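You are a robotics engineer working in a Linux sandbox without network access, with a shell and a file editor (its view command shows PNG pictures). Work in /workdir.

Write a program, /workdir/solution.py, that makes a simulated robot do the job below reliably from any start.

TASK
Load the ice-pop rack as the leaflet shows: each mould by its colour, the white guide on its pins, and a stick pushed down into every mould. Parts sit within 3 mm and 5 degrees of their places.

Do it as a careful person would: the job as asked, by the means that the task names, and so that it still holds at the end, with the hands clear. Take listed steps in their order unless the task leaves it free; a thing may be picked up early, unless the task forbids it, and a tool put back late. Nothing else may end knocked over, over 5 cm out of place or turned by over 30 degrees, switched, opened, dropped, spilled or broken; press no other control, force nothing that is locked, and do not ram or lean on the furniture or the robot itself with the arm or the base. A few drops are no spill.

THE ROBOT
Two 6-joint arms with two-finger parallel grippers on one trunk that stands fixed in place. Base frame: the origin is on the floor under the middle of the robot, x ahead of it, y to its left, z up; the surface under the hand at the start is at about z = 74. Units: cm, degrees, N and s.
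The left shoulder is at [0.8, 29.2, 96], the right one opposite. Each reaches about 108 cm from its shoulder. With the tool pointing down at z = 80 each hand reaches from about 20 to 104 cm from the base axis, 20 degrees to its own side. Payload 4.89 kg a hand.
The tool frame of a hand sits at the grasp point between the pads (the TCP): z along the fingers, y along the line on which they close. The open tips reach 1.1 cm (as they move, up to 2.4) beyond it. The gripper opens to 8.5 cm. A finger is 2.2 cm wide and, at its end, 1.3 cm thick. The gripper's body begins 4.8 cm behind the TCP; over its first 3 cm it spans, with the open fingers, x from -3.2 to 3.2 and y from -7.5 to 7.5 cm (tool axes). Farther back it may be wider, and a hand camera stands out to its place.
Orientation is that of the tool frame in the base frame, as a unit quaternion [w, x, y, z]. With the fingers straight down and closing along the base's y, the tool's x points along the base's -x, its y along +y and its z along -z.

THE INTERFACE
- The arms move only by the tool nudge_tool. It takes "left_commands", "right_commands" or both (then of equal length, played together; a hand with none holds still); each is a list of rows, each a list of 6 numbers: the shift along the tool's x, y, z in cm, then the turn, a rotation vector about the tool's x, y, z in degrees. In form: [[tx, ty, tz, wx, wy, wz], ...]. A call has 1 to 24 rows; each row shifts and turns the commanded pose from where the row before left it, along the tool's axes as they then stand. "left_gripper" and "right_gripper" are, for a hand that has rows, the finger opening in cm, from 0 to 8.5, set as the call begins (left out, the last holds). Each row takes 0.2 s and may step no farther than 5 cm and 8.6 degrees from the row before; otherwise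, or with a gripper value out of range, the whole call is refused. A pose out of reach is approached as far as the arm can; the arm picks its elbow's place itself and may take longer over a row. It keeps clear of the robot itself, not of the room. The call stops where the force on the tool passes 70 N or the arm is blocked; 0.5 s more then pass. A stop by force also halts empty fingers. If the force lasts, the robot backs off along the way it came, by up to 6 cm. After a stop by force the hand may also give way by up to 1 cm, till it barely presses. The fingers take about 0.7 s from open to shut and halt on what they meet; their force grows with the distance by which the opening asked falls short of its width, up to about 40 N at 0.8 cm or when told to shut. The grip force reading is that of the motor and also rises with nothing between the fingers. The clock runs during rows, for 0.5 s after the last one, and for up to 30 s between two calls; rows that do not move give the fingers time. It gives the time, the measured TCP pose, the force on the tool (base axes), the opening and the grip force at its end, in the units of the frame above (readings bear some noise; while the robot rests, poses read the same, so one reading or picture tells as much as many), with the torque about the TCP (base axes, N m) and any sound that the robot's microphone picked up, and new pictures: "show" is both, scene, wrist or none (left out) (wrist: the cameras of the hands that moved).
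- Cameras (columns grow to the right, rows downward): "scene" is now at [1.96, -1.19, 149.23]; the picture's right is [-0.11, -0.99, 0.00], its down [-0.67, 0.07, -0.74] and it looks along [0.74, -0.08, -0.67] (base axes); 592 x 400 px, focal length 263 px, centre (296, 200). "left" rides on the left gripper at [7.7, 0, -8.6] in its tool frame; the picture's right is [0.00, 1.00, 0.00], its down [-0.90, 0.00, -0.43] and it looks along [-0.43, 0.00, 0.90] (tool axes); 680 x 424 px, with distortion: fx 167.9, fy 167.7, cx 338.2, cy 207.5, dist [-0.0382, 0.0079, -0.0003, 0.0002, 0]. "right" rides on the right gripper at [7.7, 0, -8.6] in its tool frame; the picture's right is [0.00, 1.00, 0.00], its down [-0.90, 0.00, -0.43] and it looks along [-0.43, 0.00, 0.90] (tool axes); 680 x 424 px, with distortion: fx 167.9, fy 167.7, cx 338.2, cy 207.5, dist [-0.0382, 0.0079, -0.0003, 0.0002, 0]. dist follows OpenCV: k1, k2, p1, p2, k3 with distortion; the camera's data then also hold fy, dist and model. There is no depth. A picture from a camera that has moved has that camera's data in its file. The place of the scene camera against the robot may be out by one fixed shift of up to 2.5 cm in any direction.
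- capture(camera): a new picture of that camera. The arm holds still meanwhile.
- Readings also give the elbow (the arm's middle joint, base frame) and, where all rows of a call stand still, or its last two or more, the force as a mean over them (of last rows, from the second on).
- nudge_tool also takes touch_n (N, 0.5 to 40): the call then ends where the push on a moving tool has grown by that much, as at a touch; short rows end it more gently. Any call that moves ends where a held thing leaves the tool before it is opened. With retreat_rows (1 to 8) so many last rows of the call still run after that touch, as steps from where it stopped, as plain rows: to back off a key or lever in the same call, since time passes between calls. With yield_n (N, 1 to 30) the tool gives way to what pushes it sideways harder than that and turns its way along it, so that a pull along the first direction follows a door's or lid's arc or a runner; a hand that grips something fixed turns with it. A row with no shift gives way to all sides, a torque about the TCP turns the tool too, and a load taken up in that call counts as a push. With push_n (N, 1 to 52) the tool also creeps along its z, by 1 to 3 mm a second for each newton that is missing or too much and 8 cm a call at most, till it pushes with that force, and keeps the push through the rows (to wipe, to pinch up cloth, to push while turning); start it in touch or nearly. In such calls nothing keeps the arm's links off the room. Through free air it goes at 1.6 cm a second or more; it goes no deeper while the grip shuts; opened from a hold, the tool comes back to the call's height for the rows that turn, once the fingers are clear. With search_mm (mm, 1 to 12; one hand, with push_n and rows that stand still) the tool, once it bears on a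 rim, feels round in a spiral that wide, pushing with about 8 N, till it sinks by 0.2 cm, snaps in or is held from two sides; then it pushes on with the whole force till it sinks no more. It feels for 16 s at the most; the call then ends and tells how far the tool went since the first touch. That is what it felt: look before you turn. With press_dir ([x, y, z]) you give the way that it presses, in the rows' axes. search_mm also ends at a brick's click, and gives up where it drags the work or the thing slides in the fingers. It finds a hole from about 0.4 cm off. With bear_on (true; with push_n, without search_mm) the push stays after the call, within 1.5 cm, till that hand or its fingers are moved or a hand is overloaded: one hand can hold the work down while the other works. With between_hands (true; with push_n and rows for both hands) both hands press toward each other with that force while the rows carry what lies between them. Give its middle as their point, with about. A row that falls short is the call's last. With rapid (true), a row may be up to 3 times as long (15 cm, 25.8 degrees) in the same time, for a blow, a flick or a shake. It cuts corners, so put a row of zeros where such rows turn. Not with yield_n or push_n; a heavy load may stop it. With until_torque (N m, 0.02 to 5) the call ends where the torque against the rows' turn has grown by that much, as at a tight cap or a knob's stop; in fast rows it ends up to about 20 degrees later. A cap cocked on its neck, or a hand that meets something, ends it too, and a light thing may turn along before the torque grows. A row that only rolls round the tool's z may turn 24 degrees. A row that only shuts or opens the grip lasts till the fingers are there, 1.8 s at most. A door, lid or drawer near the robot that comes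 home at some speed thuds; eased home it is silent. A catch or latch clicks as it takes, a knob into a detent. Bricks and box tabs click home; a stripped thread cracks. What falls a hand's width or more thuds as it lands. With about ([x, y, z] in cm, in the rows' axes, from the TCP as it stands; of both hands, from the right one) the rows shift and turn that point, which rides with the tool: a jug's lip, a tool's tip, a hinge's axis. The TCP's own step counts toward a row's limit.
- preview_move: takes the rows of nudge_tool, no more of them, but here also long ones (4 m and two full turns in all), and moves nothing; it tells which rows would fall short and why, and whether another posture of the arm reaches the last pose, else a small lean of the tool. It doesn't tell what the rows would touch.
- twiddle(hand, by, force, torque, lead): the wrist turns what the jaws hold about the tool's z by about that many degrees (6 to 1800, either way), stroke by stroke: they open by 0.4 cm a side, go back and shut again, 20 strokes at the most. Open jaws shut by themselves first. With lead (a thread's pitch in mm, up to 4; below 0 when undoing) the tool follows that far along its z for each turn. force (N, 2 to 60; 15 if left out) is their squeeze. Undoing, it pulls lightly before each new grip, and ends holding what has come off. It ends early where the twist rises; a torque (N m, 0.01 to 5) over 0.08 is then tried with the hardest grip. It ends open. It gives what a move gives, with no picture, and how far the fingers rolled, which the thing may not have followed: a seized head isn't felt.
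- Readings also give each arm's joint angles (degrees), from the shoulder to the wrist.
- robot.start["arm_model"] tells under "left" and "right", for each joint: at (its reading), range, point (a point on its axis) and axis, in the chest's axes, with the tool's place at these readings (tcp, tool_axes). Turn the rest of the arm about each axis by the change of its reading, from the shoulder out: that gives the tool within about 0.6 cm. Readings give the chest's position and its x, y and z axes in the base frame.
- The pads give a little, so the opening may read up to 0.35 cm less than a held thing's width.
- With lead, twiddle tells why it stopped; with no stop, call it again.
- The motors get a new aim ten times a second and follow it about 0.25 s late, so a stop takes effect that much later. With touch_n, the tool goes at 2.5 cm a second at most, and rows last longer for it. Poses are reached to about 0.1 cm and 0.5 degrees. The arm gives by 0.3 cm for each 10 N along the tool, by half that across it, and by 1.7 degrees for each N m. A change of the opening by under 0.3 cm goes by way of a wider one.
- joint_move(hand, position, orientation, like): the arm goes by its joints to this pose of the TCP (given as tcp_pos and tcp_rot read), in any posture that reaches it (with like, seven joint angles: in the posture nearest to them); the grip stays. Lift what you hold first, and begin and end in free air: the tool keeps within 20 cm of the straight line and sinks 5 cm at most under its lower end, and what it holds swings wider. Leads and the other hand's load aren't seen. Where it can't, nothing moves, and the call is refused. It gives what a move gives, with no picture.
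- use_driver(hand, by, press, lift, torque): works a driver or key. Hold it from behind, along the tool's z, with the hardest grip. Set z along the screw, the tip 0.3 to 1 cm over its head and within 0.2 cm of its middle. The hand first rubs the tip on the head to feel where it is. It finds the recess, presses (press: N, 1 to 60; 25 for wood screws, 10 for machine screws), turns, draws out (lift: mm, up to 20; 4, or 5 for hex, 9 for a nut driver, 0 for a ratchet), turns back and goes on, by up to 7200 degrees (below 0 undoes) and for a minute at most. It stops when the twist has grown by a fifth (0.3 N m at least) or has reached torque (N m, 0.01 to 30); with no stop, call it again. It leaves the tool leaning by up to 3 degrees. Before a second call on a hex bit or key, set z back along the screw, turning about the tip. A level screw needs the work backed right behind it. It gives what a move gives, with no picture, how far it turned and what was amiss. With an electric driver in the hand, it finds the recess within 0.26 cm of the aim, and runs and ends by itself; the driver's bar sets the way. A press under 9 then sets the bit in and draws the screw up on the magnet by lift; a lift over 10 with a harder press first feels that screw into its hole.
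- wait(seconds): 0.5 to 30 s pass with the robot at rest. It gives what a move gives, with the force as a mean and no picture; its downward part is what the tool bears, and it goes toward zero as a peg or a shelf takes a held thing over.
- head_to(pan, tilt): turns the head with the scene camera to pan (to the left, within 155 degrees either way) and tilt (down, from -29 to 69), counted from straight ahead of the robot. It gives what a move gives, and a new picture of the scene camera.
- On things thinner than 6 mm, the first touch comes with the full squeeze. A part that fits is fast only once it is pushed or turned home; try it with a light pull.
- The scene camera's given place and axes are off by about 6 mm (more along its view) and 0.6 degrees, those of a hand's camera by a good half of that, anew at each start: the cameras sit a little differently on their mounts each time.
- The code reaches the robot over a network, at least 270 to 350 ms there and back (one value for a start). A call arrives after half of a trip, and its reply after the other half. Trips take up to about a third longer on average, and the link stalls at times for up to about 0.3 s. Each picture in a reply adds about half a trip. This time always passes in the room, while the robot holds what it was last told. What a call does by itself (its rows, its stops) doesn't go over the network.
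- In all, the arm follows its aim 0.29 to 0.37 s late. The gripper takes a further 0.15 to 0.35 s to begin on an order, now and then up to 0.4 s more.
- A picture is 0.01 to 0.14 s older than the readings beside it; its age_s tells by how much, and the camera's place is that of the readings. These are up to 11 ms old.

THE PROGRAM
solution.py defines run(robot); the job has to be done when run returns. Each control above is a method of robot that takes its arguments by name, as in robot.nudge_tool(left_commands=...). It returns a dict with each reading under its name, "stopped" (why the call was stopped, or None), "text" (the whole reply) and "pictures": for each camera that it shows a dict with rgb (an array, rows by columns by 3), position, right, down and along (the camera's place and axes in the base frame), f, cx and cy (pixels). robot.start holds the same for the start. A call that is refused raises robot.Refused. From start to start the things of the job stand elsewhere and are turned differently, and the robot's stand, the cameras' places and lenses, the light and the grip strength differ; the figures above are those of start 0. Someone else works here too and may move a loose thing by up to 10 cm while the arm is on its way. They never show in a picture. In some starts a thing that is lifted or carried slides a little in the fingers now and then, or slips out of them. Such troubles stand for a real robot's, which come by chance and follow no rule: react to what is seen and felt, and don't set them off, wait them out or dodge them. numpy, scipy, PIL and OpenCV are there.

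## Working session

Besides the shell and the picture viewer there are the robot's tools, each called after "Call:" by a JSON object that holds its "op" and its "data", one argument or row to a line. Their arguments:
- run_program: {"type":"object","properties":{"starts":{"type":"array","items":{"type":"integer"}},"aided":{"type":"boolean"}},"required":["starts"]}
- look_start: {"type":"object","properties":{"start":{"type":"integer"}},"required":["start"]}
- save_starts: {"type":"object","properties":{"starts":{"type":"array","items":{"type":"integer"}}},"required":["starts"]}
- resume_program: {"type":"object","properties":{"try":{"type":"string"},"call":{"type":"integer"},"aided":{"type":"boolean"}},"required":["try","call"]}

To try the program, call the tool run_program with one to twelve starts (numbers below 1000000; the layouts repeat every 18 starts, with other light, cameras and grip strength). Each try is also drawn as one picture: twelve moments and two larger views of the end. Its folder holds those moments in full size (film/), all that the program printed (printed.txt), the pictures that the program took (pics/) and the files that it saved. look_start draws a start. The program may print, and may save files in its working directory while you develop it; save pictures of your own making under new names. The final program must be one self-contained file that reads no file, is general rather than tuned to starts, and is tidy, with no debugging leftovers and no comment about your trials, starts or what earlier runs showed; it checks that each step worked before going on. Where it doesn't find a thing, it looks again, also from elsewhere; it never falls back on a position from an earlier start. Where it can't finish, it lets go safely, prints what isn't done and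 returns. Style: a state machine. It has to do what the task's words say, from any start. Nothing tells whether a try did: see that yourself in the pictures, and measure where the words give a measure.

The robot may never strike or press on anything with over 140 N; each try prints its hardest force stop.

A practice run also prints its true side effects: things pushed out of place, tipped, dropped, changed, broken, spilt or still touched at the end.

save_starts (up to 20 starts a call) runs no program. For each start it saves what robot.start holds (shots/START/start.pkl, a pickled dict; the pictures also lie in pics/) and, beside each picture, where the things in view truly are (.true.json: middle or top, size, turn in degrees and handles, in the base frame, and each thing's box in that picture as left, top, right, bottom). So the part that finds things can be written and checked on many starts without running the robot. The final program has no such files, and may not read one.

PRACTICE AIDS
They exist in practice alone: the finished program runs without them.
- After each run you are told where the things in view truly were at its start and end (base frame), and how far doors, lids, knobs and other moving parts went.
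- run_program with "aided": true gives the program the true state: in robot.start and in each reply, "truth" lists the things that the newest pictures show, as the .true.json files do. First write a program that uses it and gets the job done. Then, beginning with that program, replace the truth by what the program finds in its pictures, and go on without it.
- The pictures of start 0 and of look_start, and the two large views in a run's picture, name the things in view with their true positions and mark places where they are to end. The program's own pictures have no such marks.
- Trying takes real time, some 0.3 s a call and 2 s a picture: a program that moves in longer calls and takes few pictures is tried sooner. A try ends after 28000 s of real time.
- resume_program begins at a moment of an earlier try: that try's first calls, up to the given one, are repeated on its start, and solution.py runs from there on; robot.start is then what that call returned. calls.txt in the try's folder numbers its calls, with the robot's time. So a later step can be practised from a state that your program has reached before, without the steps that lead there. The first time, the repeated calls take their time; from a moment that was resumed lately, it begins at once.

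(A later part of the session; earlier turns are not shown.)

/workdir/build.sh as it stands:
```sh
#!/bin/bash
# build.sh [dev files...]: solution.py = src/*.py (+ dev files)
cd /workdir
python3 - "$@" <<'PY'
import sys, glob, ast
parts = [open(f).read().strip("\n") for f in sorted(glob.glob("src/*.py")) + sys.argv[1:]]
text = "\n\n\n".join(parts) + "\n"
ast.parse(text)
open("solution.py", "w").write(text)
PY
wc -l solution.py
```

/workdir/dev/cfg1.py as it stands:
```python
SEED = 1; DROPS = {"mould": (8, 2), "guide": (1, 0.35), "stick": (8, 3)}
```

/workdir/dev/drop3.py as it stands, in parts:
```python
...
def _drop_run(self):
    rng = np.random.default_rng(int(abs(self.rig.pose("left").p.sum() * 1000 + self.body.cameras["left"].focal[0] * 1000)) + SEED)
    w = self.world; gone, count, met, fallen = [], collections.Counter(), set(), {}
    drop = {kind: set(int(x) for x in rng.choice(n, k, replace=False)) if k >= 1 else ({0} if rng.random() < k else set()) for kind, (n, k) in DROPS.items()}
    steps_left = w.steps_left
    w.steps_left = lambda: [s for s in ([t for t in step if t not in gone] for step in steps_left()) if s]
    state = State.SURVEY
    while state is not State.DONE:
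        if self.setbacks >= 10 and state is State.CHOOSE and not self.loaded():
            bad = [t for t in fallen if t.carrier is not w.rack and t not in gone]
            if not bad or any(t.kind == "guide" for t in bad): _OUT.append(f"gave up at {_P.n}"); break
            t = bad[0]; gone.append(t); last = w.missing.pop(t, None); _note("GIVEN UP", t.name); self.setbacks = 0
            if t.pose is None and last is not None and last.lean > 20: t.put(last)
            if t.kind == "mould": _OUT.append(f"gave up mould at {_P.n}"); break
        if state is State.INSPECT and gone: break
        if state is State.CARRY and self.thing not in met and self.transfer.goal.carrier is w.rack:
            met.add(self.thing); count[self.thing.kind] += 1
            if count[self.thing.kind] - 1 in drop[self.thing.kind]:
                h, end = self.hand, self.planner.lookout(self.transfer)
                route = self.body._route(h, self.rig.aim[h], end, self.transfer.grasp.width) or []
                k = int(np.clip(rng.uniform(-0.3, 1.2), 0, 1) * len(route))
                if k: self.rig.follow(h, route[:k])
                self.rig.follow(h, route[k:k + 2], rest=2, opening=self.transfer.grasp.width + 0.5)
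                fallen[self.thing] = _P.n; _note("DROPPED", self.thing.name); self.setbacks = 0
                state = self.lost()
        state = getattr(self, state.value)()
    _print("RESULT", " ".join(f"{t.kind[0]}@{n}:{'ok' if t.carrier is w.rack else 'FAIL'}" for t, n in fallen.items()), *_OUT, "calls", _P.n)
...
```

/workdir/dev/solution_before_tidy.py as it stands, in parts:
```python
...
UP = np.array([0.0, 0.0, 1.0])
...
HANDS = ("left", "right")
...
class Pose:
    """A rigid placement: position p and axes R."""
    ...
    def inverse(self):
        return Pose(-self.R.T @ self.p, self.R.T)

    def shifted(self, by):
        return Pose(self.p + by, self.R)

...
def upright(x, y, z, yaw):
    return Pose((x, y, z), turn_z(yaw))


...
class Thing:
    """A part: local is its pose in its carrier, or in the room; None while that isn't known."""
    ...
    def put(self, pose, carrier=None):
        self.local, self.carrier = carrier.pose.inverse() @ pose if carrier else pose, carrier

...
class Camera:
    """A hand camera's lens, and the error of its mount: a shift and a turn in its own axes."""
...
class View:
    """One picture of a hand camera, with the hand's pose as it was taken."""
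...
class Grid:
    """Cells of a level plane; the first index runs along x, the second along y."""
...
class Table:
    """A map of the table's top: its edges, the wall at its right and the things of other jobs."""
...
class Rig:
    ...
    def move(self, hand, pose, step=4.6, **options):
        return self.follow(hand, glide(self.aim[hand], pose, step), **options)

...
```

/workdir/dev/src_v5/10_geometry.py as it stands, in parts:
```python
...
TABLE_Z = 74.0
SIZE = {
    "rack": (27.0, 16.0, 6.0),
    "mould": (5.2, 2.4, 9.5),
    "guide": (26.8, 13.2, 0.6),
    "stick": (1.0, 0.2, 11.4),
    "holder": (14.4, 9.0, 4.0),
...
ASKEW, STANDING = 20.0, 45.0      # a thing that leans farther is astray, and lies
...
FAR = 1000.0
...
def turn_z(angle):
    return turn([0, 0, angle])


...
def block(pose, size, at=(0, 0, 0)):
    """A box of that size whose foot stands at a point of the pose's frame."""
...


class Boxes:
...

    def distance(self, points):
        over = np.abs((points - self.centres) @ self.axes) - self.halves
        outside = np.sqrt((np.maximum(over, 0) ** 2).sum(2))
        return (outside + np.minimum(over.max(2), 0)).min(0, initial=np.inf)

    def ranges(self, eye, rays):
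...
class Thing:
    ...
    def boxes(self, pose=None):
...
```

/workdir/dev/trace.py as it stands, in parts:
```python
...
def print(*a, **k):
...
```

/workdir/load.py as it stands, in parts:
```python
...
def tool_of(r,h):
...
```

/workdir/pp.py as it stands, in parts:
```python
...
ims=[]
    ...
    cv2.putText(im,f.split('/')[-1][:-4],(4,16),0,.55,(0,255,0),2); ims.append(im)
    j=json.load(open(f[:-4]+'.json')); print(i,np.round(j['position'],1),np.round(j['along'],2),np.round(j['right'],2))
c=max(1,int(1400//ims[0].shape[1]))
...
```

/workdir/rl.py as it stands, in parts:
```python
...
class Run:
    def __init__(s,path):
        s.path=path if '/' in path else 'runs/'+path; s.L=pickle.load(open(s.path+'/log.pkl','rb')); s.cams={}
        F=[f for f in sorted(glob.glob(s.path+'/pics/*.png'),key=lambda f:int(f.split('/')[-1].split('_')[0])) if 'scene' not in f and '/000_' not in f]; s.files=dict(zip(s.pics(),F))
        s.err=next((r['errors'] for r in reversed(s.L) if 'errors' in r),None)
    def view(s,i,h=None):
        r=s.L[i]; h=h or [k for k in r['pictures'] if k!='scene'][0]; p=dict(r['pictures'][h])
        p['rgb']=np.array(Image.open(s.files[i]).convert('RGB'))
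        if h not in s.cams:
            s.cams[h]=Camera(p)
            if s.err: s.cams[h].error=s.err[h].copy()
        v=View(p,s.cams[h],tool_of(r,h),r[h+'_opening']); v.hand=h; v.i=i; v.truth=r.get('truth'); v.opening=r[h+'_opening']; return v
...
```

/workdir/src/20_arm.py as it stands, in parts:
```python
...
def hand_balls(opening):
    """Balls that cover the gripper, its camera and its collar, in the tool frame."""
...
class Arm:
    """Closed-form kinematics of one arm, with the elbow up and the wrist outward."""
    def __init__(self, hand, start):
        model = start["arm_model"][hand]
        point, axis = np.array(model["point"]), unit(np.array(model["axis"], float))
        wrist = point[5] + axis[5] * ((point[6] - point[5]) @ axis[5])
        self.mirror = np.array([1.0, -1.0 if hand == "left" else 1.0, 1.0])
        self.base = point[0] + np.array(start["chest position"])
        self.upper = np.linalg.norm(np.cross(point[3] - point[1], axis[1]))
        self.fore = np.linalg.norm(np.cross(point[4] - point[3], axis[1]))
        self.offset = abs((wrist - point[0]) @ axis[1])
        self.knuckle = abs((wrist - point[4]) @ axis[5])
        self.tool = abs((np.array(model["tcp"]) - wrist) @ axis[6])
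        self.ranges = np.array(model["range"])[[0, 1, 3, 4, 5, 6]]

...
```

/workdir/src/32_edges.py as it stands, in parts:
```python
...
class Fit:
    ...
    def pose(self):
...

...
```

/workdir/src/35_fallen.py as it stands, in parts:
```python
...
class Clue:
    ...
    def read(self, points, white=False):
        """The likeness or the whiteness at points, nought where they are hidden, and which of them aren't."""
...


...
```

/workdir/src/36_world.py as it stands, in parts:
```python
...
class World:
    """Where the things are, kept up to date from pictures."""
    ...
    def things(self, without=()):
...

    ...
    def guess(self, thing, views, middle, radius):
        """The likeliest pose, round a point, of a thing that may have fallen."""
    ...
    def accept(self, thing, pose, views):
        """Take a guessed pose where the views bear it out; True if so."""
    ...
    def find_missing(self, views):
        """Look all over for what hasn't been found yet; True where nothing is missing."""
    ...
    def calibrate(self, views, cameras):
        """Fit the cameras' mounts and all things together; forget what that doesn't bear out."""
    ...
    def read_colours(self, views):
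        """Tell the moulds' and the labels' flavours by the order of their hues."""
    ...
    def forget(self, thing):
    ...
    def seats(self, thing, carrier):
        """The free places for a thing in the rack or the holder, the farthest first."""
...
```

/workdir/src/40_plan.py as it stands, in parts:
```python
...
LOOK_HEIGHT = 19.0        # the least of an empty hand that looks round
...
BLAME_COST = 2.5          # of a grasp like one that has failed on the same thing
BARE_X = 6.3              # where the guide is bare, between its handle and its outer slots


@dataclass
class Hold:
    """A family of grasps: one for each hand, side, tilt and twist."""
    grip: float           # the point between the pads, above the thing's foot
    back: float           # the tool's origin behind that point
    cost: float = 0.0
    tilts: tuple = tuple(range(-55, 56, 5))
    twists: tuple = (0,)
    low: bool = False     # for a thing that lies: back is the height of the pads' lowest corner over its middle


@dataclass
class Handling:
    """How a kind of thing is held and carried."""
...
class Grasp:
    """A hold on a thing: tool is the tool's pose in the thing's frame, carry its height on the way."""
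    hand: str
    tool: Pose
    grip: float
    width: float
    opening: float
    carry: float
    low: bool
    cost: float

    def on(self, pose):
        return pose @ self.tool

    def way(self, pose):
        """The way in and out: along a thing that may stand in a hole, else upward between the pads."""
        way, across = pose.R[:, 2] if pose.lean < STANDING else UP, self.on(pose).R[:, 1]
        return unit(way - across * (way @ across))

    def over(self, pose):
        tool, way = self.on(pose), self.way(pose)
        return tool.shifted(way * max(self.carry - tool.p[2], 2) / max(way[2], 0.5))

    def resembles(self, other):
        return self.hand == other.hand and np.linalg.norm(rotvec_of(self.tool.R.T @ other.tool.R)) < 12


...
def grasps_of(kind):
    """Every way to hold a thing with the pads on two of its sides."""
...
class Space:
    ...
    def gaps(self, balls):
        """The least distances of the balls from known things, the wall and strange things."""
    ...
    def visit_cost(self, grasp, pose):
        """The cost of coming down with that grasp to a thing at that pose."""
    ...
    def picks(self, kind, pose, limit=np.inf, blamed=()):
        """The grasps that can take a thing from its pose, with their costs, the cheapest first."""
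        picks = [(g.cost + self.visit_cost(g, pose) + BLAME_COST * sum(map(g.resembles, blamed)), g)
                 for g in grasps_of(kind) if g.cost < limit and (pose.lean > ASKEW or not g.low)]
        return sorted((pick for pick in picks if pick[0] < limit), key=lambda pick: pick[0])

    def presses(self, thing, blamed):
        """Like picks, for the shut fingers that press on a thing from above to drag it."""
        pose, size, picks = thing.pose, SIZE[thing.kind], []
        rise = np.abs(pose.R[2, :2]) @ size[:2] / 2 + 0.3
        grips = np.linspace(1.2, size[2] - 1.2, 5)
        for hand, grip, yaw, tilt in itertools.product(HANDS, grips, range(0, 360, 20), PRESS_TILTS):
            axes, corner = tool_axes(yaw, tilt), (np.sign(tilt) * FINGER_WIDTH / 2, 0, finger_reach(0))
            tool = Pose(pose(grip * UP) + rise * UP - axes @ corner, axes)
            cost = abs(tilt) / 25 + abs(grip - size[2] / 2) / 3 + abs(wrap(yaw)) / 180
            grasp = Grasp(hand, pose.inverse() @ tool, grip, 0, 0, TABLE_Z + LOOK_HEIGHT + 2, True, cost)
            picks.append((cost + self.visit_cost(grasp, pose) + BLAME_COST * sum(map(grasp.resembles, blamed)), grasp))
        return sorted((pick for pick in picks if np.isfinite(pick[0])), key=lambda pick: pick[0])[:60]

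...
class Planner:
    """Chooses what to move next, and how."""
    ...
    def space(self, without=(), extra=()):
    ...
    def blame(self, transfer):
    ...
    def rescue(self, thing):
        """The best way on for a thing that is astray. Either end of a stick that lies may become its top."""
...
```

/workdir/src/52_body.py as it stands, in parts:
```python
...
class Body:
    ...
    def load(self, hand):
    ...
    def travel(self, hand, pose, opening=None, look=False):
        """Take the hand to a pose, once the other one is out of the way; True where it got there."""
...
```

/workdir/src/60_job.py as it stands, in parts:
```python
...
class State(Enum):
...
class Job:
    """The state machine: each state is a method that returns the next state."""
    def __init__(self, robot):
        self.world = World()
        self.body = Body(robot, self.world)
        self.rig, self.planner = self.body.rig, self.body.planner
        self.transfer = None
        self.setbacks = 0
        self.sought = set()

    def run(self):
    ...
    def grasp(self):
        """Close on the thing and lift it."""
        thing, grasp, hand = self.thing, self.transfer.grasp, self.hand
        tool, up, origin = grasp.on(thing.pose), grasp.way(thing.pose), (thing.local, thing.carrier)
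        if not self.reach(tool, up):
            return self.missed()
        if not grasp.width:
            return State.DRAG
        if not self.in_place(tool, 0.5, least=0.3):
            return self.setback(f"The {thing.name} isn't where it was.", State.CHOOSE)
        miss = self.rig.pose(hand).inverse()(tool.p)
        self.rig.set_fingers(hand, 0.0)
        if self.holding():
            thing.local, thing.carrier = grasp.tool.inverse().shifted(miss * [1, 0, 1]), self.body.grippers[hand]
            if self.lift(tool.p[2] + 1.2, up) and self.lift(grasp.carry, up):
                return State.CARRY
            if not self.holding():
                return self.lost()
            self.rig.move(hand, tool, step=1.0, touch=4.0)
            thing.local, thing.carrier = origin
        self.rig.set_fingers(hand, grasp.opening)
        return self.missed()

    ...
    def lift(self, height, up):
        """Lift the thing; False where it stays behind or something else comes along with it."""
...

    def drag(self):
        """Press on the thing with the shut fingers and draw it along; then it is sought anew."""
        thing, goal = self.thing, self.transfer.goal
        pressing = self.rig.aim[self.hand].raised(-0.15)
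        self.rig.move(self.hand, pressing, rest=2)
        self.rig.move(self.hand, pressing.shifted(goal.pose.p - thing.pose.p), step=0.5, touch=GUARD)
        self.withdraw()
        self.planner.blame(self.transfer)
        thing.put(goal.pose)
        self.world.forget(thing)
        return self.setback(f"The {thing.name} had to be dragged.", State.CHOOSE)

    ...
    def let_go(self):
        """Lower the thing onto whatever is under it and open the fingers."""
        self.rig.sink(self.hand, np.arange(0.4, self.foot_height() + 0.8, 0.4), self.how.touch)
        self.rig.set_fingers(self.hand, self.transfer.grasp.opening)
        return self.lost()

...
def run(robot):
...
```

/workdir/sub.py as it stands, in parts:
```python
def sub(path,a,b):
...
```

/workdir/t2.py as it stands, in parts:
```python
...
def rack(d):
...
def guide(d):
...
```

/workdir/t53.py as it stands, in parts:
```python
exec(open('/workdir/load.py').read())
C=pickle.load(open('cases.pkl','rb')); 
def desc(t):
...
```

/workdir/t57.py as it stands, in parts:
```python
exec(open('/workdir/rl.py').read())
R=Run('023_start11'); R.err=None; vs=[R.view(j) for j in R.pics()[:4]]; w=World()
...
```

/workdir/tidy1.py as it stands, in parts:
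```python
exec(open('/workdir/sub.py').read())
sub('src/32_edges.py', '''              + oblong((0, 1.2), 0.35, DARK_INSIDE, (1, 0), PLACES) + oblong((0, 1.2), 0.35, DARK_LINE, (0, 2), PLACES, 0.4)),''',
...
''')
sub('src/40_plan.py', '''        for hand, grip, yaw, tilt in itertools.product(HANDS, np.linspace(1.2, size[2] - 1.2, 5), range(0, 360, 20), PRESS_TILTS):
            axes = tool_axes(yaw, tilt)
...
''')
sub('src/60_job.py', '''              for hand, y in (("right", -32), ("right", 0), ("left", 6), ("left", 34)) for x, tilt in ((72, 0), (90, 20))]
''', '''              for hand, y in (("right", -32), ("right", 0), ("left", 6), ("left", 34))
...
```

```bash
cd /workdir && export OMP_NUM_THREADS=1 && cat > plain.py <<'EOF'
# offline access to runs of the plain build (pictures + json only)
exec(open('/workdir/rl.py').read())
class Plain:
    def __init__(s,run):
        s.path='runs/'+run; s.start=pickle.load(open(f"shots/{run.split('start')[1]}/start.pkl",'rb'))
        s.F={int(f.split('/')[-1][:3]):f for f in sorted(glob.glob(s.path+'/pics/*.png')) if 'scene' not in f and '/000_' not in f}
        s.cams={h:Camera(s.start['pictures'][h]) for h in HANDS}; s.arms={h:Arm(h,s.start) for h in HANDS}
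        s.mount={h:tool_of(s.start,h).inverse()@View(s.start['pictures'][h],s.cams[h],tool_of(s.start,h),8.5).nominal for h in HANDS}
    def view(s,i,opening=8.5):
        f=s.F[i]; h='left' if 'left' in f else 'right'; p=json.load(open(f[:-4]+'.json')); p['rgb']=np.array(Image.open(f).convert('RGB'))
        eye=Pose(p['position'],Rotation.from_matrix(np.array([p['right'],p['down'],p['along']]).T).as_matrix())
        return View(p,s.cams[h],eye@s.mount[h].inverse(),opening)
    def survey(s,last):
        vs=[s.view(i) for i in s.F if i<=last]; w=World(); w.find_missing(vs[:4]); w.calibrate(vs,list(s.cams.values())); w.find_missing(vs)
        w.read_colours(vs); w.table=Table(vs,w.things()); return w
def load_all(w,guide=True):
    for m in w.moulds: m.put(w.seats(m,w.rack)[0].pose,w.rack)
    if guide: w.guide.put(w.seats(w.guide,w.rack)[0].pose,w.rack)
EOF
cat > t60.py <<'EOF'
exec(open('/workdir/plain.py').read())
P=Plain('024_start109'); w=P.survey(21); load_all(w)
print(w.rack.pose.p,w.rack.pose.yaw,w.holder.pose.p,w.holder.pose.yaw)
st=sorted(w.sticks,key=lambda s:-s.pose.p[1])[:4]
for s,seat in zip(st[:3],sorted([q for q in w.seats(st[0],w.rack) if q.pose.p[0]>w.rack.pose.p[0]],key=lambda q:q.pose.p[1])): s.put(seat.pose,w.rack)
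t=st[3]; t.put(None); vs=[P.view(i) for i in (308,310,311,312,313,314,315,316)]
p=w.guess(t,vs,np.array([77,-39,78.]),(8,8)); print(w.accept(t,p,vs),t.pose.p,t.pose(11.4*UP),t.pose.lean,w.rack.pose.inverse()(t.pose(11.4*UP)))
C=pickle.load(open('cases.pkl','rb')); C['s024_109']=(w,t,P.arms); pickle.dump(C,open('cases.pkl','wb'))
pl=Planner(w,P.arms)
for k in range(5):
    tr=pl.rescue(t); g=tr.grasp; sp=pl.space([t]); tool=g.on(t.pose); b=hand_balls(g.opening)
    print(g.hand,g.width,g.grip,g.low,'cost %.1f'%tr.cost,tool.p,tool.R[:,2],np.array([sp.gaps(np.c_[tool.shifted(z*g.way(t.pose))(b[:,:3]),b[:,3]])[0] for z in range(0,9)]))
    pl.blame(tr)
EOF
python3 t60.py
```

```text
[ 75.78 -21.62  74.  ] 96.36381257174969 [ 77.42 -51.5   74.  ] 87.40628409700163
True [ 77.69 -42.61  74.07] [ 75.48 -34.4   81.67] 48.19908816214453 [-12.67   1.71   7.67]
right 1.0 10.4 True cost 3.0 [ 76.09 -36.64  83.48] [-0.03  0.11 -0.99] [ 0.2   0.16  0.08 -0.03  0.43  0.95  1.66  2.57  3.53]
right 1.0 10.4 True cost 5.3 [ 76.09 -36.64  83.48] [-0.03  0.11 -0.99] [ 0.2   0.16  0.08 -0.03  0.43  0.95  1.66  2.57  3.53]
right 1.0 10.4 True cost 5.5 [ 76.09 -36.64  83.48] [-0.03  0.11 -0.99] [ 0.2   0.16  0.08 -0.03  0.43  0.95  1.66  2.57  3.53]
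right 1.0 7.3 True cost 7.7 [ 76.52 -38.27  81.7 ] [ 0.04 -0.14 -0.99] [0.57 0.73 0.96 1.64 1.96 2.11 2.15 2.52 3.18]
right 1.0 10.4 True cost 7.8 [ 76.09 -36.64  83.48] [-0.03  0.11 -0.99] [ 0.2   0.16  0.08 -0.03  0.43  0.95  1.66  2.57  3.53]
```

```bash
cd /workdir && export OMP_NUM_THREADS=1 && rm -rf dev/src_v6 && cp -r src dev/src_v6 && (python3 t45.py 0 > /tmp/old0.txt 2>&1 & python3 t45.py 1 > /tmp/old1.txt 2>&1 & sleep 8) && cat > ed1.py <<'EOF'
exec(open('/workdir/sub.py').read())
sub('src/10_geometry.py', '''    def distance(self, points):
        over = np.abs((points - self.centres) @ self.axes) - self.halves
        outside = np.sqrt((np.maximum(over, 0) ** 2).sum(2))
        return (outside + np.minimum(over.max(2), 0)).min(0, initial=np.inf)
''', '''    def distances(self, points):
        """From each box to each point; below nought inside."""
        over = np.abs((points - self.centres) @ self.axes) - self.halves
        return np.sqrt((np.maximum(over, 0) ** 2).sum(2)) + np.minimum(over.max(2), 0)

    def distance(self, points):
        return self.distances(points).min(0, initial=np.inf)

    def gaps(self, balls, shifts):
        """For each box: how near the balls come to it while they take the shifts."""
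        centres = (balls[:, :3] + shifts[:, None]).reshape(-1, 3)
        return (self.distances(centres) - np.tile(balls[:, 3], len(shifts))).min(1)
''')
sub('src/40_plan.py', '''BARE_X = 6.3 ''', '''LIFT_OFF = 1.2            # a thing is lifted so far before it goes anywhere
BARE_X = 6.3 ''')
sub('src/40_plan.py', '''    """A hold on a thing: tool is the tool's pose in the thing's frame, carry its height on the way."""
''', '''    """A hold on a thing: tool is the tool's pose in the thing's frame, carry its height on the way.

    aside is the level shift that takes the thing out from under another, before it is lifted.
    """
''')
sub('src/40_plan.py', '''    low: bool
    cost: float

''', '''    low: bool
    cost: float
    aside: tuple = (0, 0, 0)

''')
sub('src/40_plan.py', '''        """The way in and out: along a thing that may stand in a hole, else upward between the pads."""
        way, across = pose.R[:, 2] if pose.lean < STANDING else UP, self.on(pose).R[:, 1]
''', '''        """The way in and out, between the pads."""
        way, across = way_up(pose), self.on(pose).R[:, 1]
''')
sub('src/40_plan.py', '''@dataclass
class Grasp:''', '''def way_up(pose):
    """Along a thing that may stand in a hole, else straight up."""
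    return pose.R[:, 2] if pose.lean < STANDING else UP


def exit_path(way, aside, step):
    """Shifts that lead out of a tight place: a little way up, aside, and on up."""
    level = np.linspace(np.zeros(3), aside, 1 + math.ceil(np.linalg.norm(aside) / step))
    return LIFT_OFF * way + np.vstack([level, aside + np.arange(step, 10, step)[:, None] * way])


@dataclass
class Grasp:''')
sub('src/40_plan.py', '''                 for g in grasps_of(kind) if g.cost < limit and (pose.lean > ASKEW or not g.low)]
        return sorted(''', '''                 for g in grasps_of(kind) if g.cost < limit and (pose.lean > ASKEW or not g.low)]
        if pose.lean > ASKEW:
            asides = self.asides(kind, pose)
            picks = [self.thread(cost, grasp, pose, asides) for cost, grasp in picks if cost < limit]
        return sorted(''')
sub('src/40_plan.py', '''    def presses(self, thing, blamed):''', '''    def asides(self, kind, pose):
        """The shortest level shifts after which a thing can be lifted without catching on anything over it."""
        balls = block(pose, SIZE[kind]).balls()
        resting = self.boxes.gaps(balls, np.zeros((1, 3)))
        least = np.where(resting < -0.3, -FAR, np.minimum(resting - 0.15, 0.5))

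        def frees(aside):
            return (self.boxes.gaps(balls, exit_path(way_up(pose), aside, 0.5)) >= least).all()

        if frees(np.zeros(3)):
            return [(0, 0, 0)]
        shifts = (tuple(by * turn_z(heading)[:, 0]) for by in (1.5, 3, 5, 7.5, 10) for heading in range(0, 360, 30))
        return list(itertools.islice(filter(frees, shifts), 8))

    def thread(self, cost, grasp, pose, asides):
        """The pick with its ways in and out checked: the latter by the first of the asides that the hand can take."""
        tool, way = grasp.on(pose), grasp.way(pose)

        def clearance(opening, aside):
            balls = hand_balls(opening)
            balls = np.c_[tool(balls[:, :3]), balls[:, 3]]
            low = balls[:, 2] - balls[:, 3] < TABLE_Z + LOOK_HEIGHT - 3
            return self.boxes.gaps(balls[low], exit_path(way, aside, 1.2)).min() if low.any() else np.inf

        way_in = clearance(grasp.opening, np.zeros(3))
        for aside in asides if way_in > 0.2 else ():
            least, extra = way_in, 0
            if any(aside):
                least = min(way_in, clearance(grasp.width, aside))
                extra = np.linalg.norm(aside) / 4 + self.visit_cost(grasp, pose.shifted(LIFT_OFF * way + aside)) / 2
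            if least > 0.2 and np.isfinite(extra):
                return cost + extra + 3 * max(0, 0.7 - least), replace(grasp, aside=aside)
        return np.inf, grasp

    def presses(self, thing, blamed):''')
sub('src/60_job.py', '''            if self.lift(tool.p[2] + 1.2, up) and self.lift(grasp.carry, up):
                return State.CARRY
''', '''            if self.lift(tool.p[2] + LIFT_OFF, up) and self.step_aside() and self.lift(grasp.carry, up):
                self.source = self.rig.aim[hand]
                return State.CARRY
''')
sub('src/60_job.py', '''    def drag(self):''', '''    def step_aside(self):
        aside = self.transfer.grasp.aside
        return not any(aside) or self.rig.move(self.hand, self.rig.aim[self.hand].shifted(aside), step=0.5, touch=4.0)

    def drag(self):''')
sub('src/60_job.py', '''        self.transfer = None
        self.setbacks = 0
''', '''        self.transfer = None
        self.source = None        # the tool's pose over where the thing in the hand was taken from
        self.setbacks = 0
''')
sub('src/60_job.py', '''        """Lower the thing onto whatever is under it and open the fingers."""
''', '''        """Take the thing back to where it came from, lower it till it bears and open the fingers."""
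        self.body.travel(self.hand, self.source)
''')
EOF
python3 ed1.py && python3 t60.py; sleep 400; cat /tmp/old0.txt /tmp/old1.txt | wc -l
```

```text
[ 75.78 -21.62  74.  ] 96.36381257174969 [ 77.42 -51.5   74.  ] 87.40628409700163
True [ 77.69 -42.61  74.07] [ 75.48 -34.4   81.67] 48.19908816214453 [-12.67   1.71   7.67]
right 1.0 8.9 True cost 6.5 [ 76.38 -37.72  82.48] [-0.03  0.11 -0.99] [0.72 1.03 1.26 1.14 0.94 1.04 1.71 2.39 3.09]
right 1.0 8.9 True cost 8.8 [ 76.38 -37.72  82.48] [-0.03  0.11 -0.99] [0.72 1.03 1.26 1.14 0.94 1.04 1.71 2.39 3.09]
right 1.0 8.9 True cost 9.0 [ 76.38 -37.72  82.48] [-0.03  0.11 -0.99] [0.72 1.03 1.26 1.14 0.94 1.04 1.71 2.39 3.09]
right 1.0 8.9 True cost 11.3 [ 76.38 -37.72  82.48] [-0.03  0.11 -0.99] [0.72 1.03 1.26 1.14 0.94 1.04 1.71 2.39 3.09]
right 1.0 8.9 True cost 11.5 [ 76.38 -37.72  82.48] [-0.03  0.11 -0.99] [0.72 1.03 1.26 1.14 0.94 1.04 1.71 2.39 3.09]
Still running in the background as job /tmp/bash_jobs.1000/cc5ef5e2cb29 (pid 4366).
```

```bash
cd /workdir && sleep 420; cat /tmp/old0.txt /tmp/old1.txt | wc -l; pgrep -f t45.py
```

```text
117
```

```bash
cd /workdir && export OMP_NUM_THREADS=1; sed -i "s/return f\"{g.hand\[0\]} w{g.width}/return f\"{'ASIDE %.1f '%np.linalg.norm(g.aside) if any(g.aside) else ''}{g.hand[0]} w{g.width}/" t45.py && (python3 t45.py 0 > /tmp/new0.txt 2>&1 & python3 t45.py 1 > /tmp/new1.txt 2>&1; wait); cat /tmp/new?.txt | wc -l
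```

```text
Still running in the background as job /tmp/bash_jobs.1000/c2d59e8cd595 (pid 4416).
```

```bash
cd /workdir && python3 - <<'EOF'
import re
def rd(p): 
    d={}
    for f in (p+'0.txt',p+'1.txt'):
        for l in open('/tmp/'+f):
            k,r=l.split(' ',1); d[k]=r.strip()
    return d
o,n=rd('old'),rd('new')
print(len(o),len(n),'NONE old',sum('NONE' in v for v in o.values()),'new',sum('NONE' in v for v in n.values()))
print('time',sum(int(v.split()[-1][:-1]) for v in o.values()),sum(int(v.split()[-1][:-1]) for v in n.values()))
strip=lambda v:re.sub(r'cost [\d.]+|\d+s$','',v)
for k in n:
    if k not in o or ('NONE' in o[k])!=('NONE' in n[k]) or 'ASIDE' in n[k] or o[k].count('|')!=n[k].count('|'): print(k,'\n  O',o.get(k,'')[:200],'\n  N',n[k][:200])
print([k for k in n if 'NONE' in n[k]])
EOF
```

```text
117 117 NONE old 14 new 14
time 1787 1961
s74/546 
  O [ 79. -36.  78.] r w1.0 grip 8.9 cost 17.6 -> bed [ 79. -14.  85.]  | l w1.0 grip 10.4 cost 2.6 -> rack   21s 
  N [ 79. -36.  78.] ASIDE 3.0 r w1.0 grip 8.9 cost 20.6 -> bed [ 79. -14.  85.]  | l w1.0 grip 10.4 cost 2.6 -> rack   25s
s020_79/366 
  O [63.  6. 77.] l w1.0 grip 10.4 cost 2.2 -> rack   1s 
  N [63.  6. 77.] ASIDE 1.5 l w1.0 grip 10.4 cost 2.6 -> rack   6s
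s021_87/452 
  O [ 65. -32.  77.] r w1.0 grip 10.4 cost 6.1 -> rack   2s 
  N [ 65. -32.  77.] ASIDE 1.5 r w1.0 grip 8.9 cost 7.6 -> rack   5s
s021_90/451 
  O [ 78. -39.  78.] r w1.0 grip 8.9 cost 5.2 -> rack   1s 
  N [ 78. -39.  78.] ASIDE 3.0 r w1.0 grip 8.9 cost 7.0 -> rack   3s
s024_109 
  O [ 77. -39.  78.] r w1.0 grip 10.4 cost 3.0 -> rack   1s 
  N [ 77. -39.  78.] ASIDE 7.5 r w1.0 grip 8.9 cost 6.5 -> rack   4s
s74/938 
  O [ 78. -37.  78.] r w1.0 grip 10.4 cost 12.5 -> rack   13s 
  N [ 78. -37.  78.] r w0 grip 5.7 cost 12.7 -> bed [ 78. -41.  78.]  | r w1.0 grip 10.4 cost 3.2 -> rack   15s
s021_87/645 
  O [ 69. -31.  77.] r w1.0 grip 10.4 cost 4.4 -> rack  2 2s 
  N [ 69. -31.  77.] ASIDE 3.0 r w1.0 grip 10.4 cost 5.1 -> rack  2 3s
s021_85/404 
  O [ 65. -37.  77.] r w1.0 grip 10.4 cost 3.2 -> rack   1s 
  N [ 65. -37.  77.] ASIDE 3.0 r w1.0 grip 10.4 cost 5.5 -> rack   4s
['m76/70', 'm82/440', 'm69/178', 'm83/124', 'm020_71/221', 'm021_86/112', 'm021_86/169', 's021_89/326', 'm68/53', 'm83/83', 's82/738', 's74/510', 'm021_86/92', 'm021_89/105']
```

```bash
cd /workdir && export OMP_NUM_THREADS=1 && python3 t46.py m76/70 m82/440 m69/178 m83/124 m020_71/221 m021_86/112 m021_86/169 m68/53 m83/83 m021_86/92 m021_89/105 s021_89/326 s82/738 s74/510 && grep -h NONE /tmp/new?.txt | cut -c1-150
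```

```text
m76/70 [99. 12. 75.] NONE 9s
m82/440 [102. -19.  76.] NONE 18s
m69/178 [ 64. -31.  75.] NONE 11s
m83/124 [72. -7. 76.] NONE 12s
m020_71/221 [117.  26.  75.] NONE 8s
m021_86/112 [97. -4. 77.] NONE 12s
m021_86/169 [97. -4. 77.] NONE 12s
s021_89/326 [ 77. -28.  74.] NONE 15s
m68/53 [79. 15. 75.] l w0 grip 1.2 cost 28.1 -> bed [80. 19. 75.]  | l w0 grip 4.8 cost 26.1 -> bed [79. 23. 75.]  | NONE 68s
m83/83 [ 79. -13.  76.] NONE 13s
s82/738 [105. -32.  74.] NONE 12s
s74/510 [ 79. -36.  78.] NONE 16s
m021_86/92 [97. -4. 77.] NONE 13s
m021_89/105 [72.  8. 75.] NONE 14s
```

View /tmp/a.png

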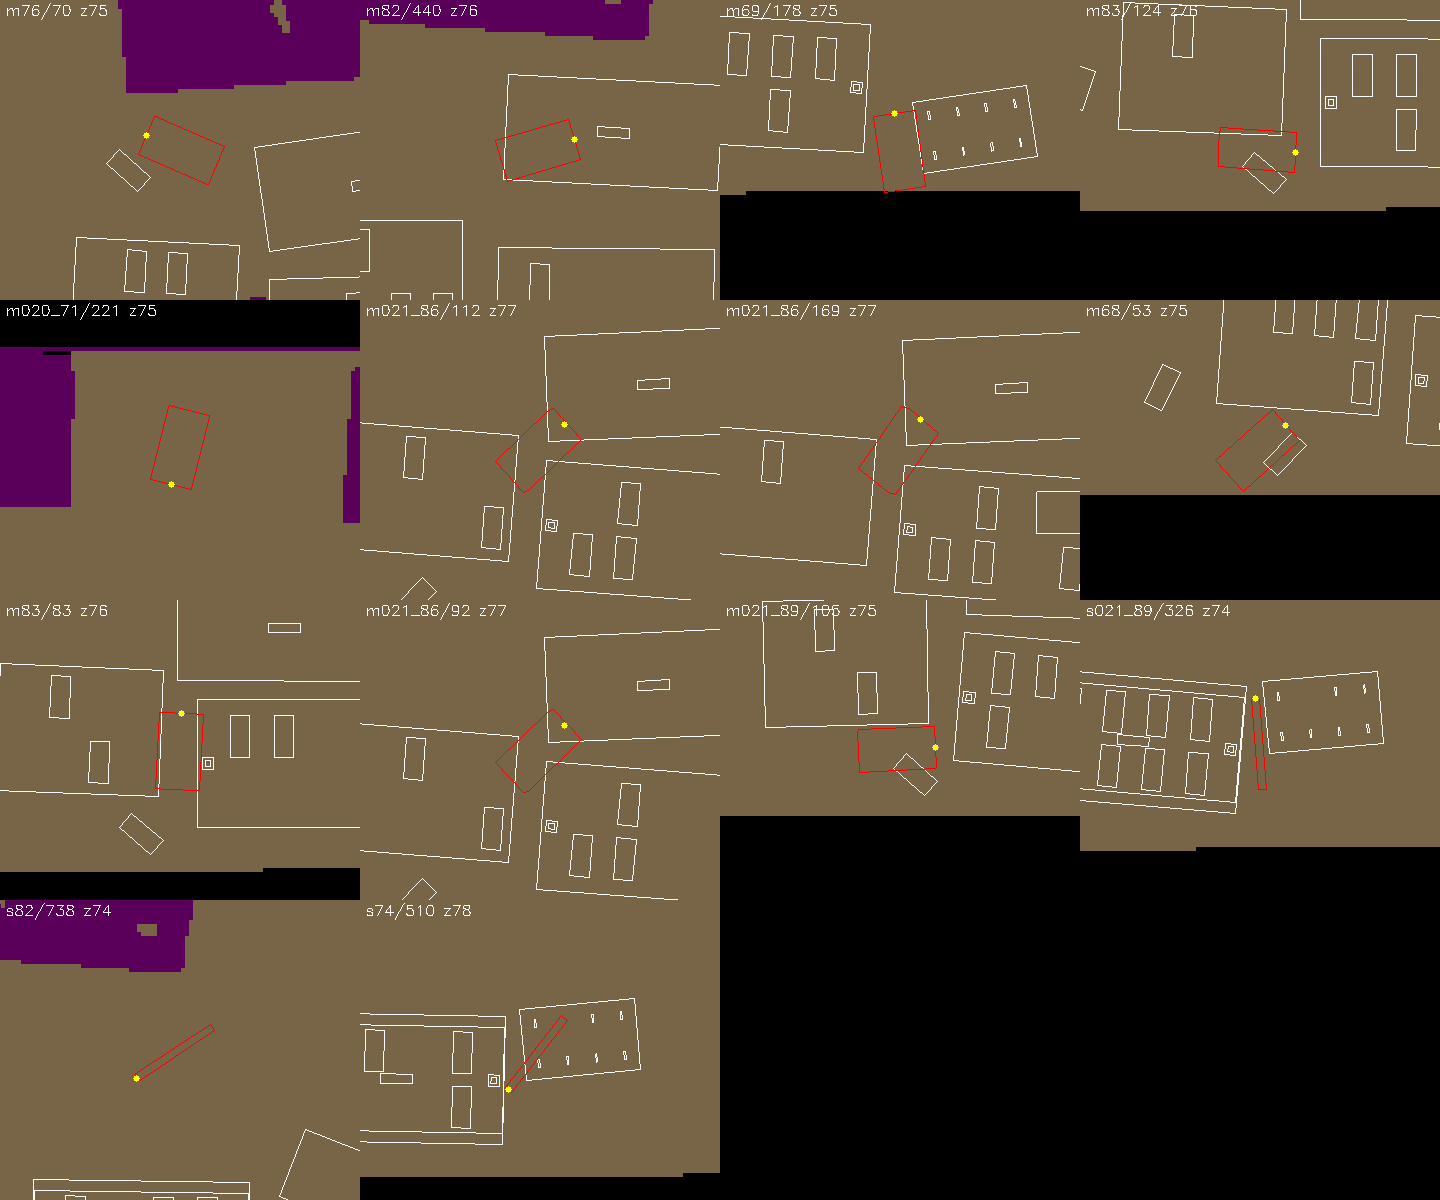

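```bash
cd /workdir && export OMP_NUM_THREADS=1 && cat > mkresume.py <<'EOF'
import zlib,base64
def write_resume(P,w,extra=''):
    T=w.table; things=[w.rack,w.guide,w.holder,w.tray]+w.moulds+w.sticks
    D=dict(start={k:P.start[k] for k in('arm_model','chest position')},pics={h:{**{k:v for k,v in P.start['pictures'][h].items() if k!='rgb'}} for h in HANDS},
      errors={h:c.error.tolist() for h,c in P.cams.items()},hues={k:float(v) for k,v in w.hues.items()},columns=w.columns,wall=float(T.wall),fs=T._from_strangers.tolist(),fe=T._from_edges.tolist(),
      things=[(t.kind,t.flavour,t.local and (t.local.p.tolist(),t.local.R.tolist()),t.carrier and things.index(t.carrier)) for t in things],
      missing={things.index(t):(p.p.tolist(),p.R.tolist()) for t,p in w.missing.items()})
    s=base64.b64encode(zlib.compress(json.dumps(D,default=lambda a:np.asarray(a).tolist()).encode())).decode()
    open('/workdir/dev/resume.py','w').write('''
import json,zlib,base64
_D=json.loads(zlib.decompress(base64.b64decode("%s")))
_init=Job.__init__
def _i(self,robot):
    robot.start=dict(robot.start,**_D["start"]); robot.start["pictures"]={h:dict(p,rgb=np.zeros((424,680,3),np.uint8)) for h,p in _D["pics"].items()}
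    _init(self,robot); w=self.world; self.rig.reading=dict(self.rig.reading,pictures={},stopped=None)
    for h,e in _D["errors"].items(): self.body.cameras[h].error[:]=e
    w.hues,w.columns=_D["hues"],_D["columns"]; w.moulds=[Thing("mould") for _ in range(8)]
    T=w.table=Table.__new__(Table); T.grid=Grid((36,-90),(130,64),0.5); T.wall=_D["wall"]; T._from_strangers=np.float32(_D["fs"]); T._from_edges=np.float32(_D["fe"])
    things=[w.rack,w.guide,w.holder,w.tray]+w.moulds+w.sticks
    for t,(k,f,l,c) in zip(things,_D["things"]): t.flavour=f; t.local=l and Pose(l[0],np.array(l[1])); t.carrier=None if c is None else things[c]
    for k,(p,R) in _D["missing"].items(): w.missing[things[int(k)]]=Pose(p,np.array(R))
Job.__init__=_i
Job.survey=lambda self: State.CHOOSE
'''%s+extra)
EOF
cat > t61.py <<'EOF'
exec(open('/workdir/plain.py').read()); exec(open('/workdir/mkresume.py').read())
P=Plain('024_start109'); w=P.survey(21); load_all(w)
st=sorted(w.sticks,key=lambda s:-s.pose.p[1])[:3]+[min(w.sticks,key=lambda s:math.dist(s.pose.p[:2],(80,-49.8)))]
print([s.pose.p for s in st])
for s,seat in zip(st[:3],sorted([q for q in w.seats(st[0],w.rack) if q.pose.p[0]>w.rack.pose.p[0]],key=lambda q:q.pose.p[1])): s.put(seat.pose,w.rack)
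t=st[3]; t.put(upright(76,-19,91,0)); w.forget(t)
write_resume(P,w)
EOF
python3 t61.py; ./build.sh dev/trace.py dev/resume.py; cat tr.sh
```

```text
[array([ 75.17, -45.99,  74.7 ]), array([ 80.16, -46.22,  74.7 ]), array([ 75.  , -49.59,  74.7 ]), array([ 80.  , -49.81,  74.7 ])]
2316 solution.py
#!/bin/bash
# tr.sh RUN a b : trace lines between calls a and b, short
awk -v a=$2 -v b=$3 '{n=substr($1,2)+0} n>=a && n<=b' runs/$1/trace.txt | grep -v -E "press |track (rack|stick|holder) True|APPROACH -> GRASP|CARRY -> INSERT|GRASP -> CARRY|RELEASE -> CHOOSE|CHOOSE -> SEARCH" | sed -E 's/ d\[[^]]*\]//g; s/ +/ /g; s/cpu //' | cut -c1-${4:-190}
```

Call:
{"op": "resume_program", "data": {
  "try": "024_start109",
  "call": 260,
  "aided": true
}}

```text
start 109: the program ran to its end; ended at 939 s after 47 calls; force stops 0; side effects: none; picture: runs/026_start109/film.png
truly, at the start (base frame, cm): ice-pop rack middle [75.8, -21.6, 79.9], turned -84.0 degrees; mamey mould middle [84.2, 2.9, 79.2], turned -90.0 degrees; mamey mould middle [69.2, 6.7, 78.7], turned -4.0 degrees; lime mould middle [84.2, -2.3, 79.2], turned -90.0 degrees; lime mould middle [74.5, 19.7, 78.7], turned -36.0 degrees; hibiscus mould middle [84.2, 8.1, 79.2], turned -90.0 degrees; hibiscus mould middle [76.2, -2.3, 79.2], turned -90.0 degrees; pineapple mould middle [84.2, 13.3, 79.2], turned -90.0 degrees; pineapple mould middle [68.3, 0.8, 78.7], turned -90.0 degrees; slotted stick guide middle [97.8, -26.0, 75.7], turned -78.0 degrees; ice-pop stick middle [75.2, -45.8, 80.4], turned -93.0 degrees; ice-pop stick middle [80.1, -46.2, 80.4], turned -93.0 degrees; ice-pop stick middle [75.0, -49.4, 80.4], turned -93.0 degrees; ice-pop stick middle [80.0, -49.8, 80.4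], turned -93.0 degrees; ice-pop stick middle [74.8, -53.0, 80.4], turned -93.0 degrees; ice-pop stick middle [79.8, -53.4, 80.4], turned -93.0 degrees
truly, at the end (base frame, cm): ice-pop rack middle [75.8, -21.6, 79.9], turned -84.0 degrees; mamey mould middle [71.5, -13.7, 79.4], turned -83.0 degrees; mamey mould middle [78.2, -13.0, 79.4], turned -83.0 degrees; lime mould middle [78.9, -18.5, 79.4], turned -84.0 degrees; lime mould middle [72.1, -19.2, 79.4], turned -84.0 degrees; hibiscus mould middle [72.6, -24.8, 79.4], turned -83.0 degrees; hibiscus mould middle [79.5, -24.0, 79.4], turned -83.0 degrees; pineapple mould middle [74.3, -41.1, 77.5], turned 88.0 degrees; pineapple mould middle [80.2, -29.4, 79.4], turned -83.0 degrees; slotted stick guide middle [97.8, -26.0, 75.7], turned -78.0 degrees; ice-pop stick middle [82.4, -39.6, 76.3], turned -92.0 degrees; ice-pop stick middle [74.9, -49.9, 80.4], turned -92.0 degrees; ice-pop stick middle [74.9, -53.5, 80.4], turned -92.0 degrees; ice-pop stick middle [74.8, -57.1, 80.4], turned -92.0 degrees; ice-pop stick middle [79.8, -57.2, 80.4], turned -92.0 degrees
The stick stopped 6.2 cm above its place.
The rack isn't where it was.
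The rack wasn't found again.
The stick left the fingers.
Not in the rack: stick, stick, stick, stick, stick
```

View /workdir/runs/026_start109/film.png

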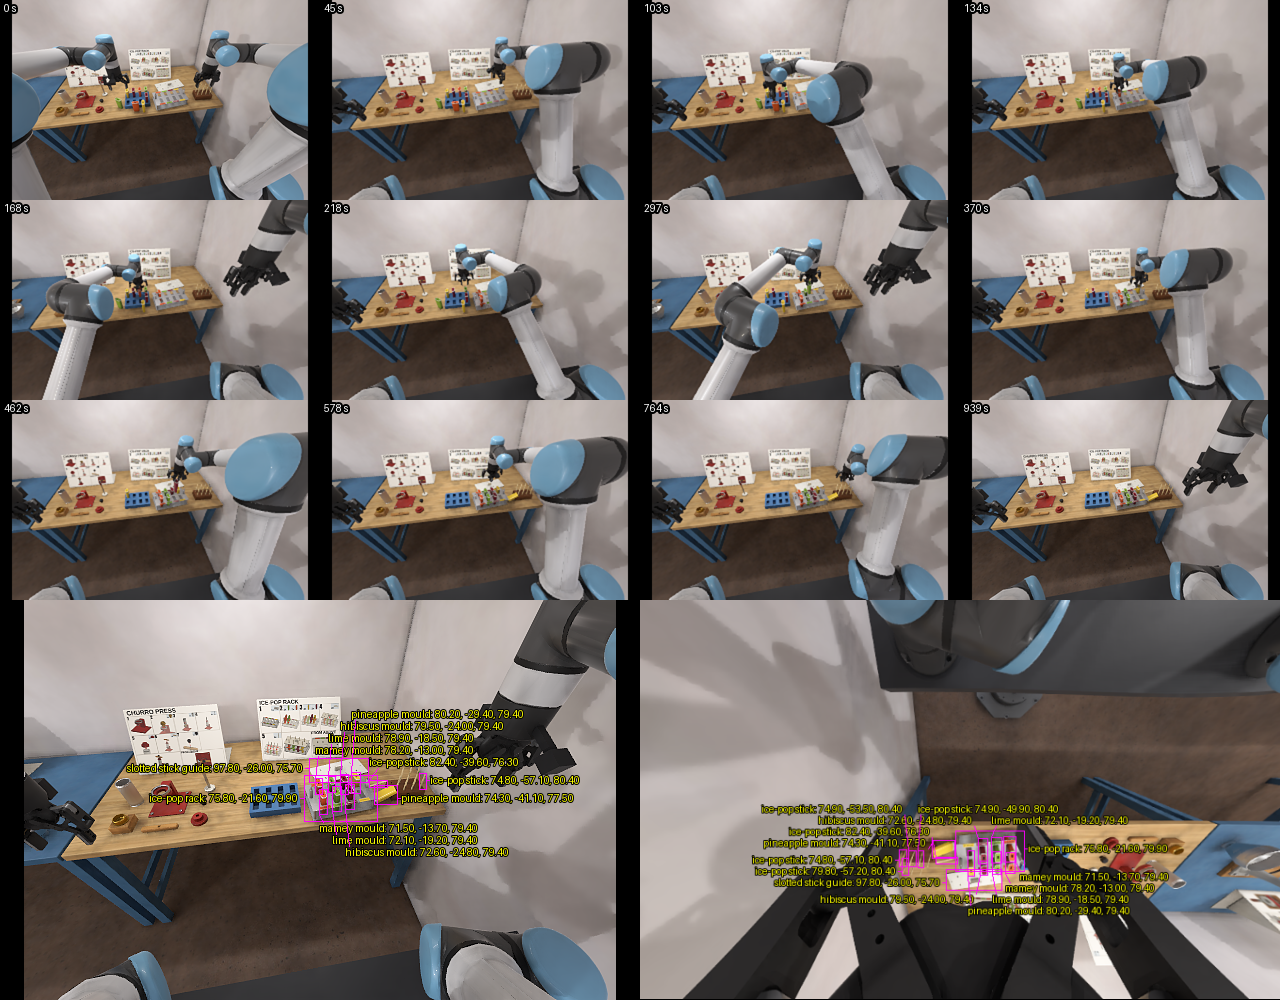

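```bash
cd /workdir; ./tr.sh 026_start109 0 999 160 | head -50; ls runs | tail -5; head -3 runs/026_start109/calls.txt; sed -n '258,263p' runs/026_start109/calls.txt
```

```text
[6 807] find stick True err [0.16 0.08 0. ] lean 0.0/0 dyaw -1.6
[6 807] SEARCH -> CHOOSE 3.7 
[6 807] CHOOSE -> APPROACH 0.6 stick at [ 80.16 -46.22 74.7 ] right w0.2 grip 10.4 short 0 tilt -0 yaw -3 cost 0.0 goal rack [ 8.25 -3.4 4. ] lean 0
[15 838] track_tip stick True err [ 0.11 0.44 -0.04] lean 2.2/0 dyaw -0.5 local [-0.33 0.4 12. ]
[21 852] PRINT The stick stopped 6.2 cm above its place.
[22 854] INSERT -> CARRY 0.1 
[23 856] track_tip stick True err [0.6 0.81 0.05] lean 5.6/2 dyaw -0.0 local [-1.36 0.77 11.92]
[23 856] track rack False 0.49/101 err [-0.24 0.03 -0. ] lean 0.0/0 dyaw 0.2
[24 858] PRINT The rack isn't where it was.
[24 858] CARRY -> CHOOSE 0.1 
[30 877] find rack False 
[36 896] find rack False 0.40/5 0.56/62 
[36 896] PRINT The rack wasn't found again.
[36 896] SEARCH -> CHOOSE 8.9 
[36 896] CHOOSE -> LEAVE 0.0 
[36 896] LEAVE -> LET_GO 0.0 
[42 923] PRINT The stick left the fingers.
[42 923] LET_GO -> CHOOSE 0.1 
[46 934] find stick True err [ 0.02 -0. 0. ] lean 0.0/2 dyaw 0.4
[46 934] SEARCH -> CHOOSE 1.8 
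[46 934] CHOOSE -> LEAVE 0.0 
[47 939] PRINT Not in the rack: stick, stick, stick, stick, stick
[47 939] LEAVE -> DONE 0.0 
024_start112
024_start113
024_start114
024_start115
026_start109
1 2.5 s nudge_tool
2 4.5 s nudge_tool
3 7.3 s nudge_tool
258 781.2 s nudge_tool
259 784.8 s nudge_tool
260 789.4 s nudge_tool
261 791.1 s nudge_tool
262 793.1 s nudge_tool
263 797.6 s nudge_tool
```

```bash
cd /workdir; echo 'SEED = 2; DROPS = {"mould": (8, 0), "guide": (1, 0), "stick": (8, 6)}' > dev/cfg2.py; sed -i 's/rng.uniform(-0.3, 1.2), 0, 1)/rng.uniform(*WHERE), 0, 1)/' dev/drop3.py; echo 'WHERE = (-0.3, 1.2)' >> dev/cfg1.py; echo 'WHERE = (0.05, 0.9)' >> dev/cfg2.py; sed -i "s/lean {t.goal.pose.lean:.0f}\"/lean {t.goal.pose.lean:.0f}\" + (f\" ASIDE {np.round(g_.aside, 1)}\" if any(g_.aside) else \"\")/" dev/trace.py; ./build.sh dev/trace.py dev/cfg2.py dev/drop3.py
```

```text
2339 solution.py
```

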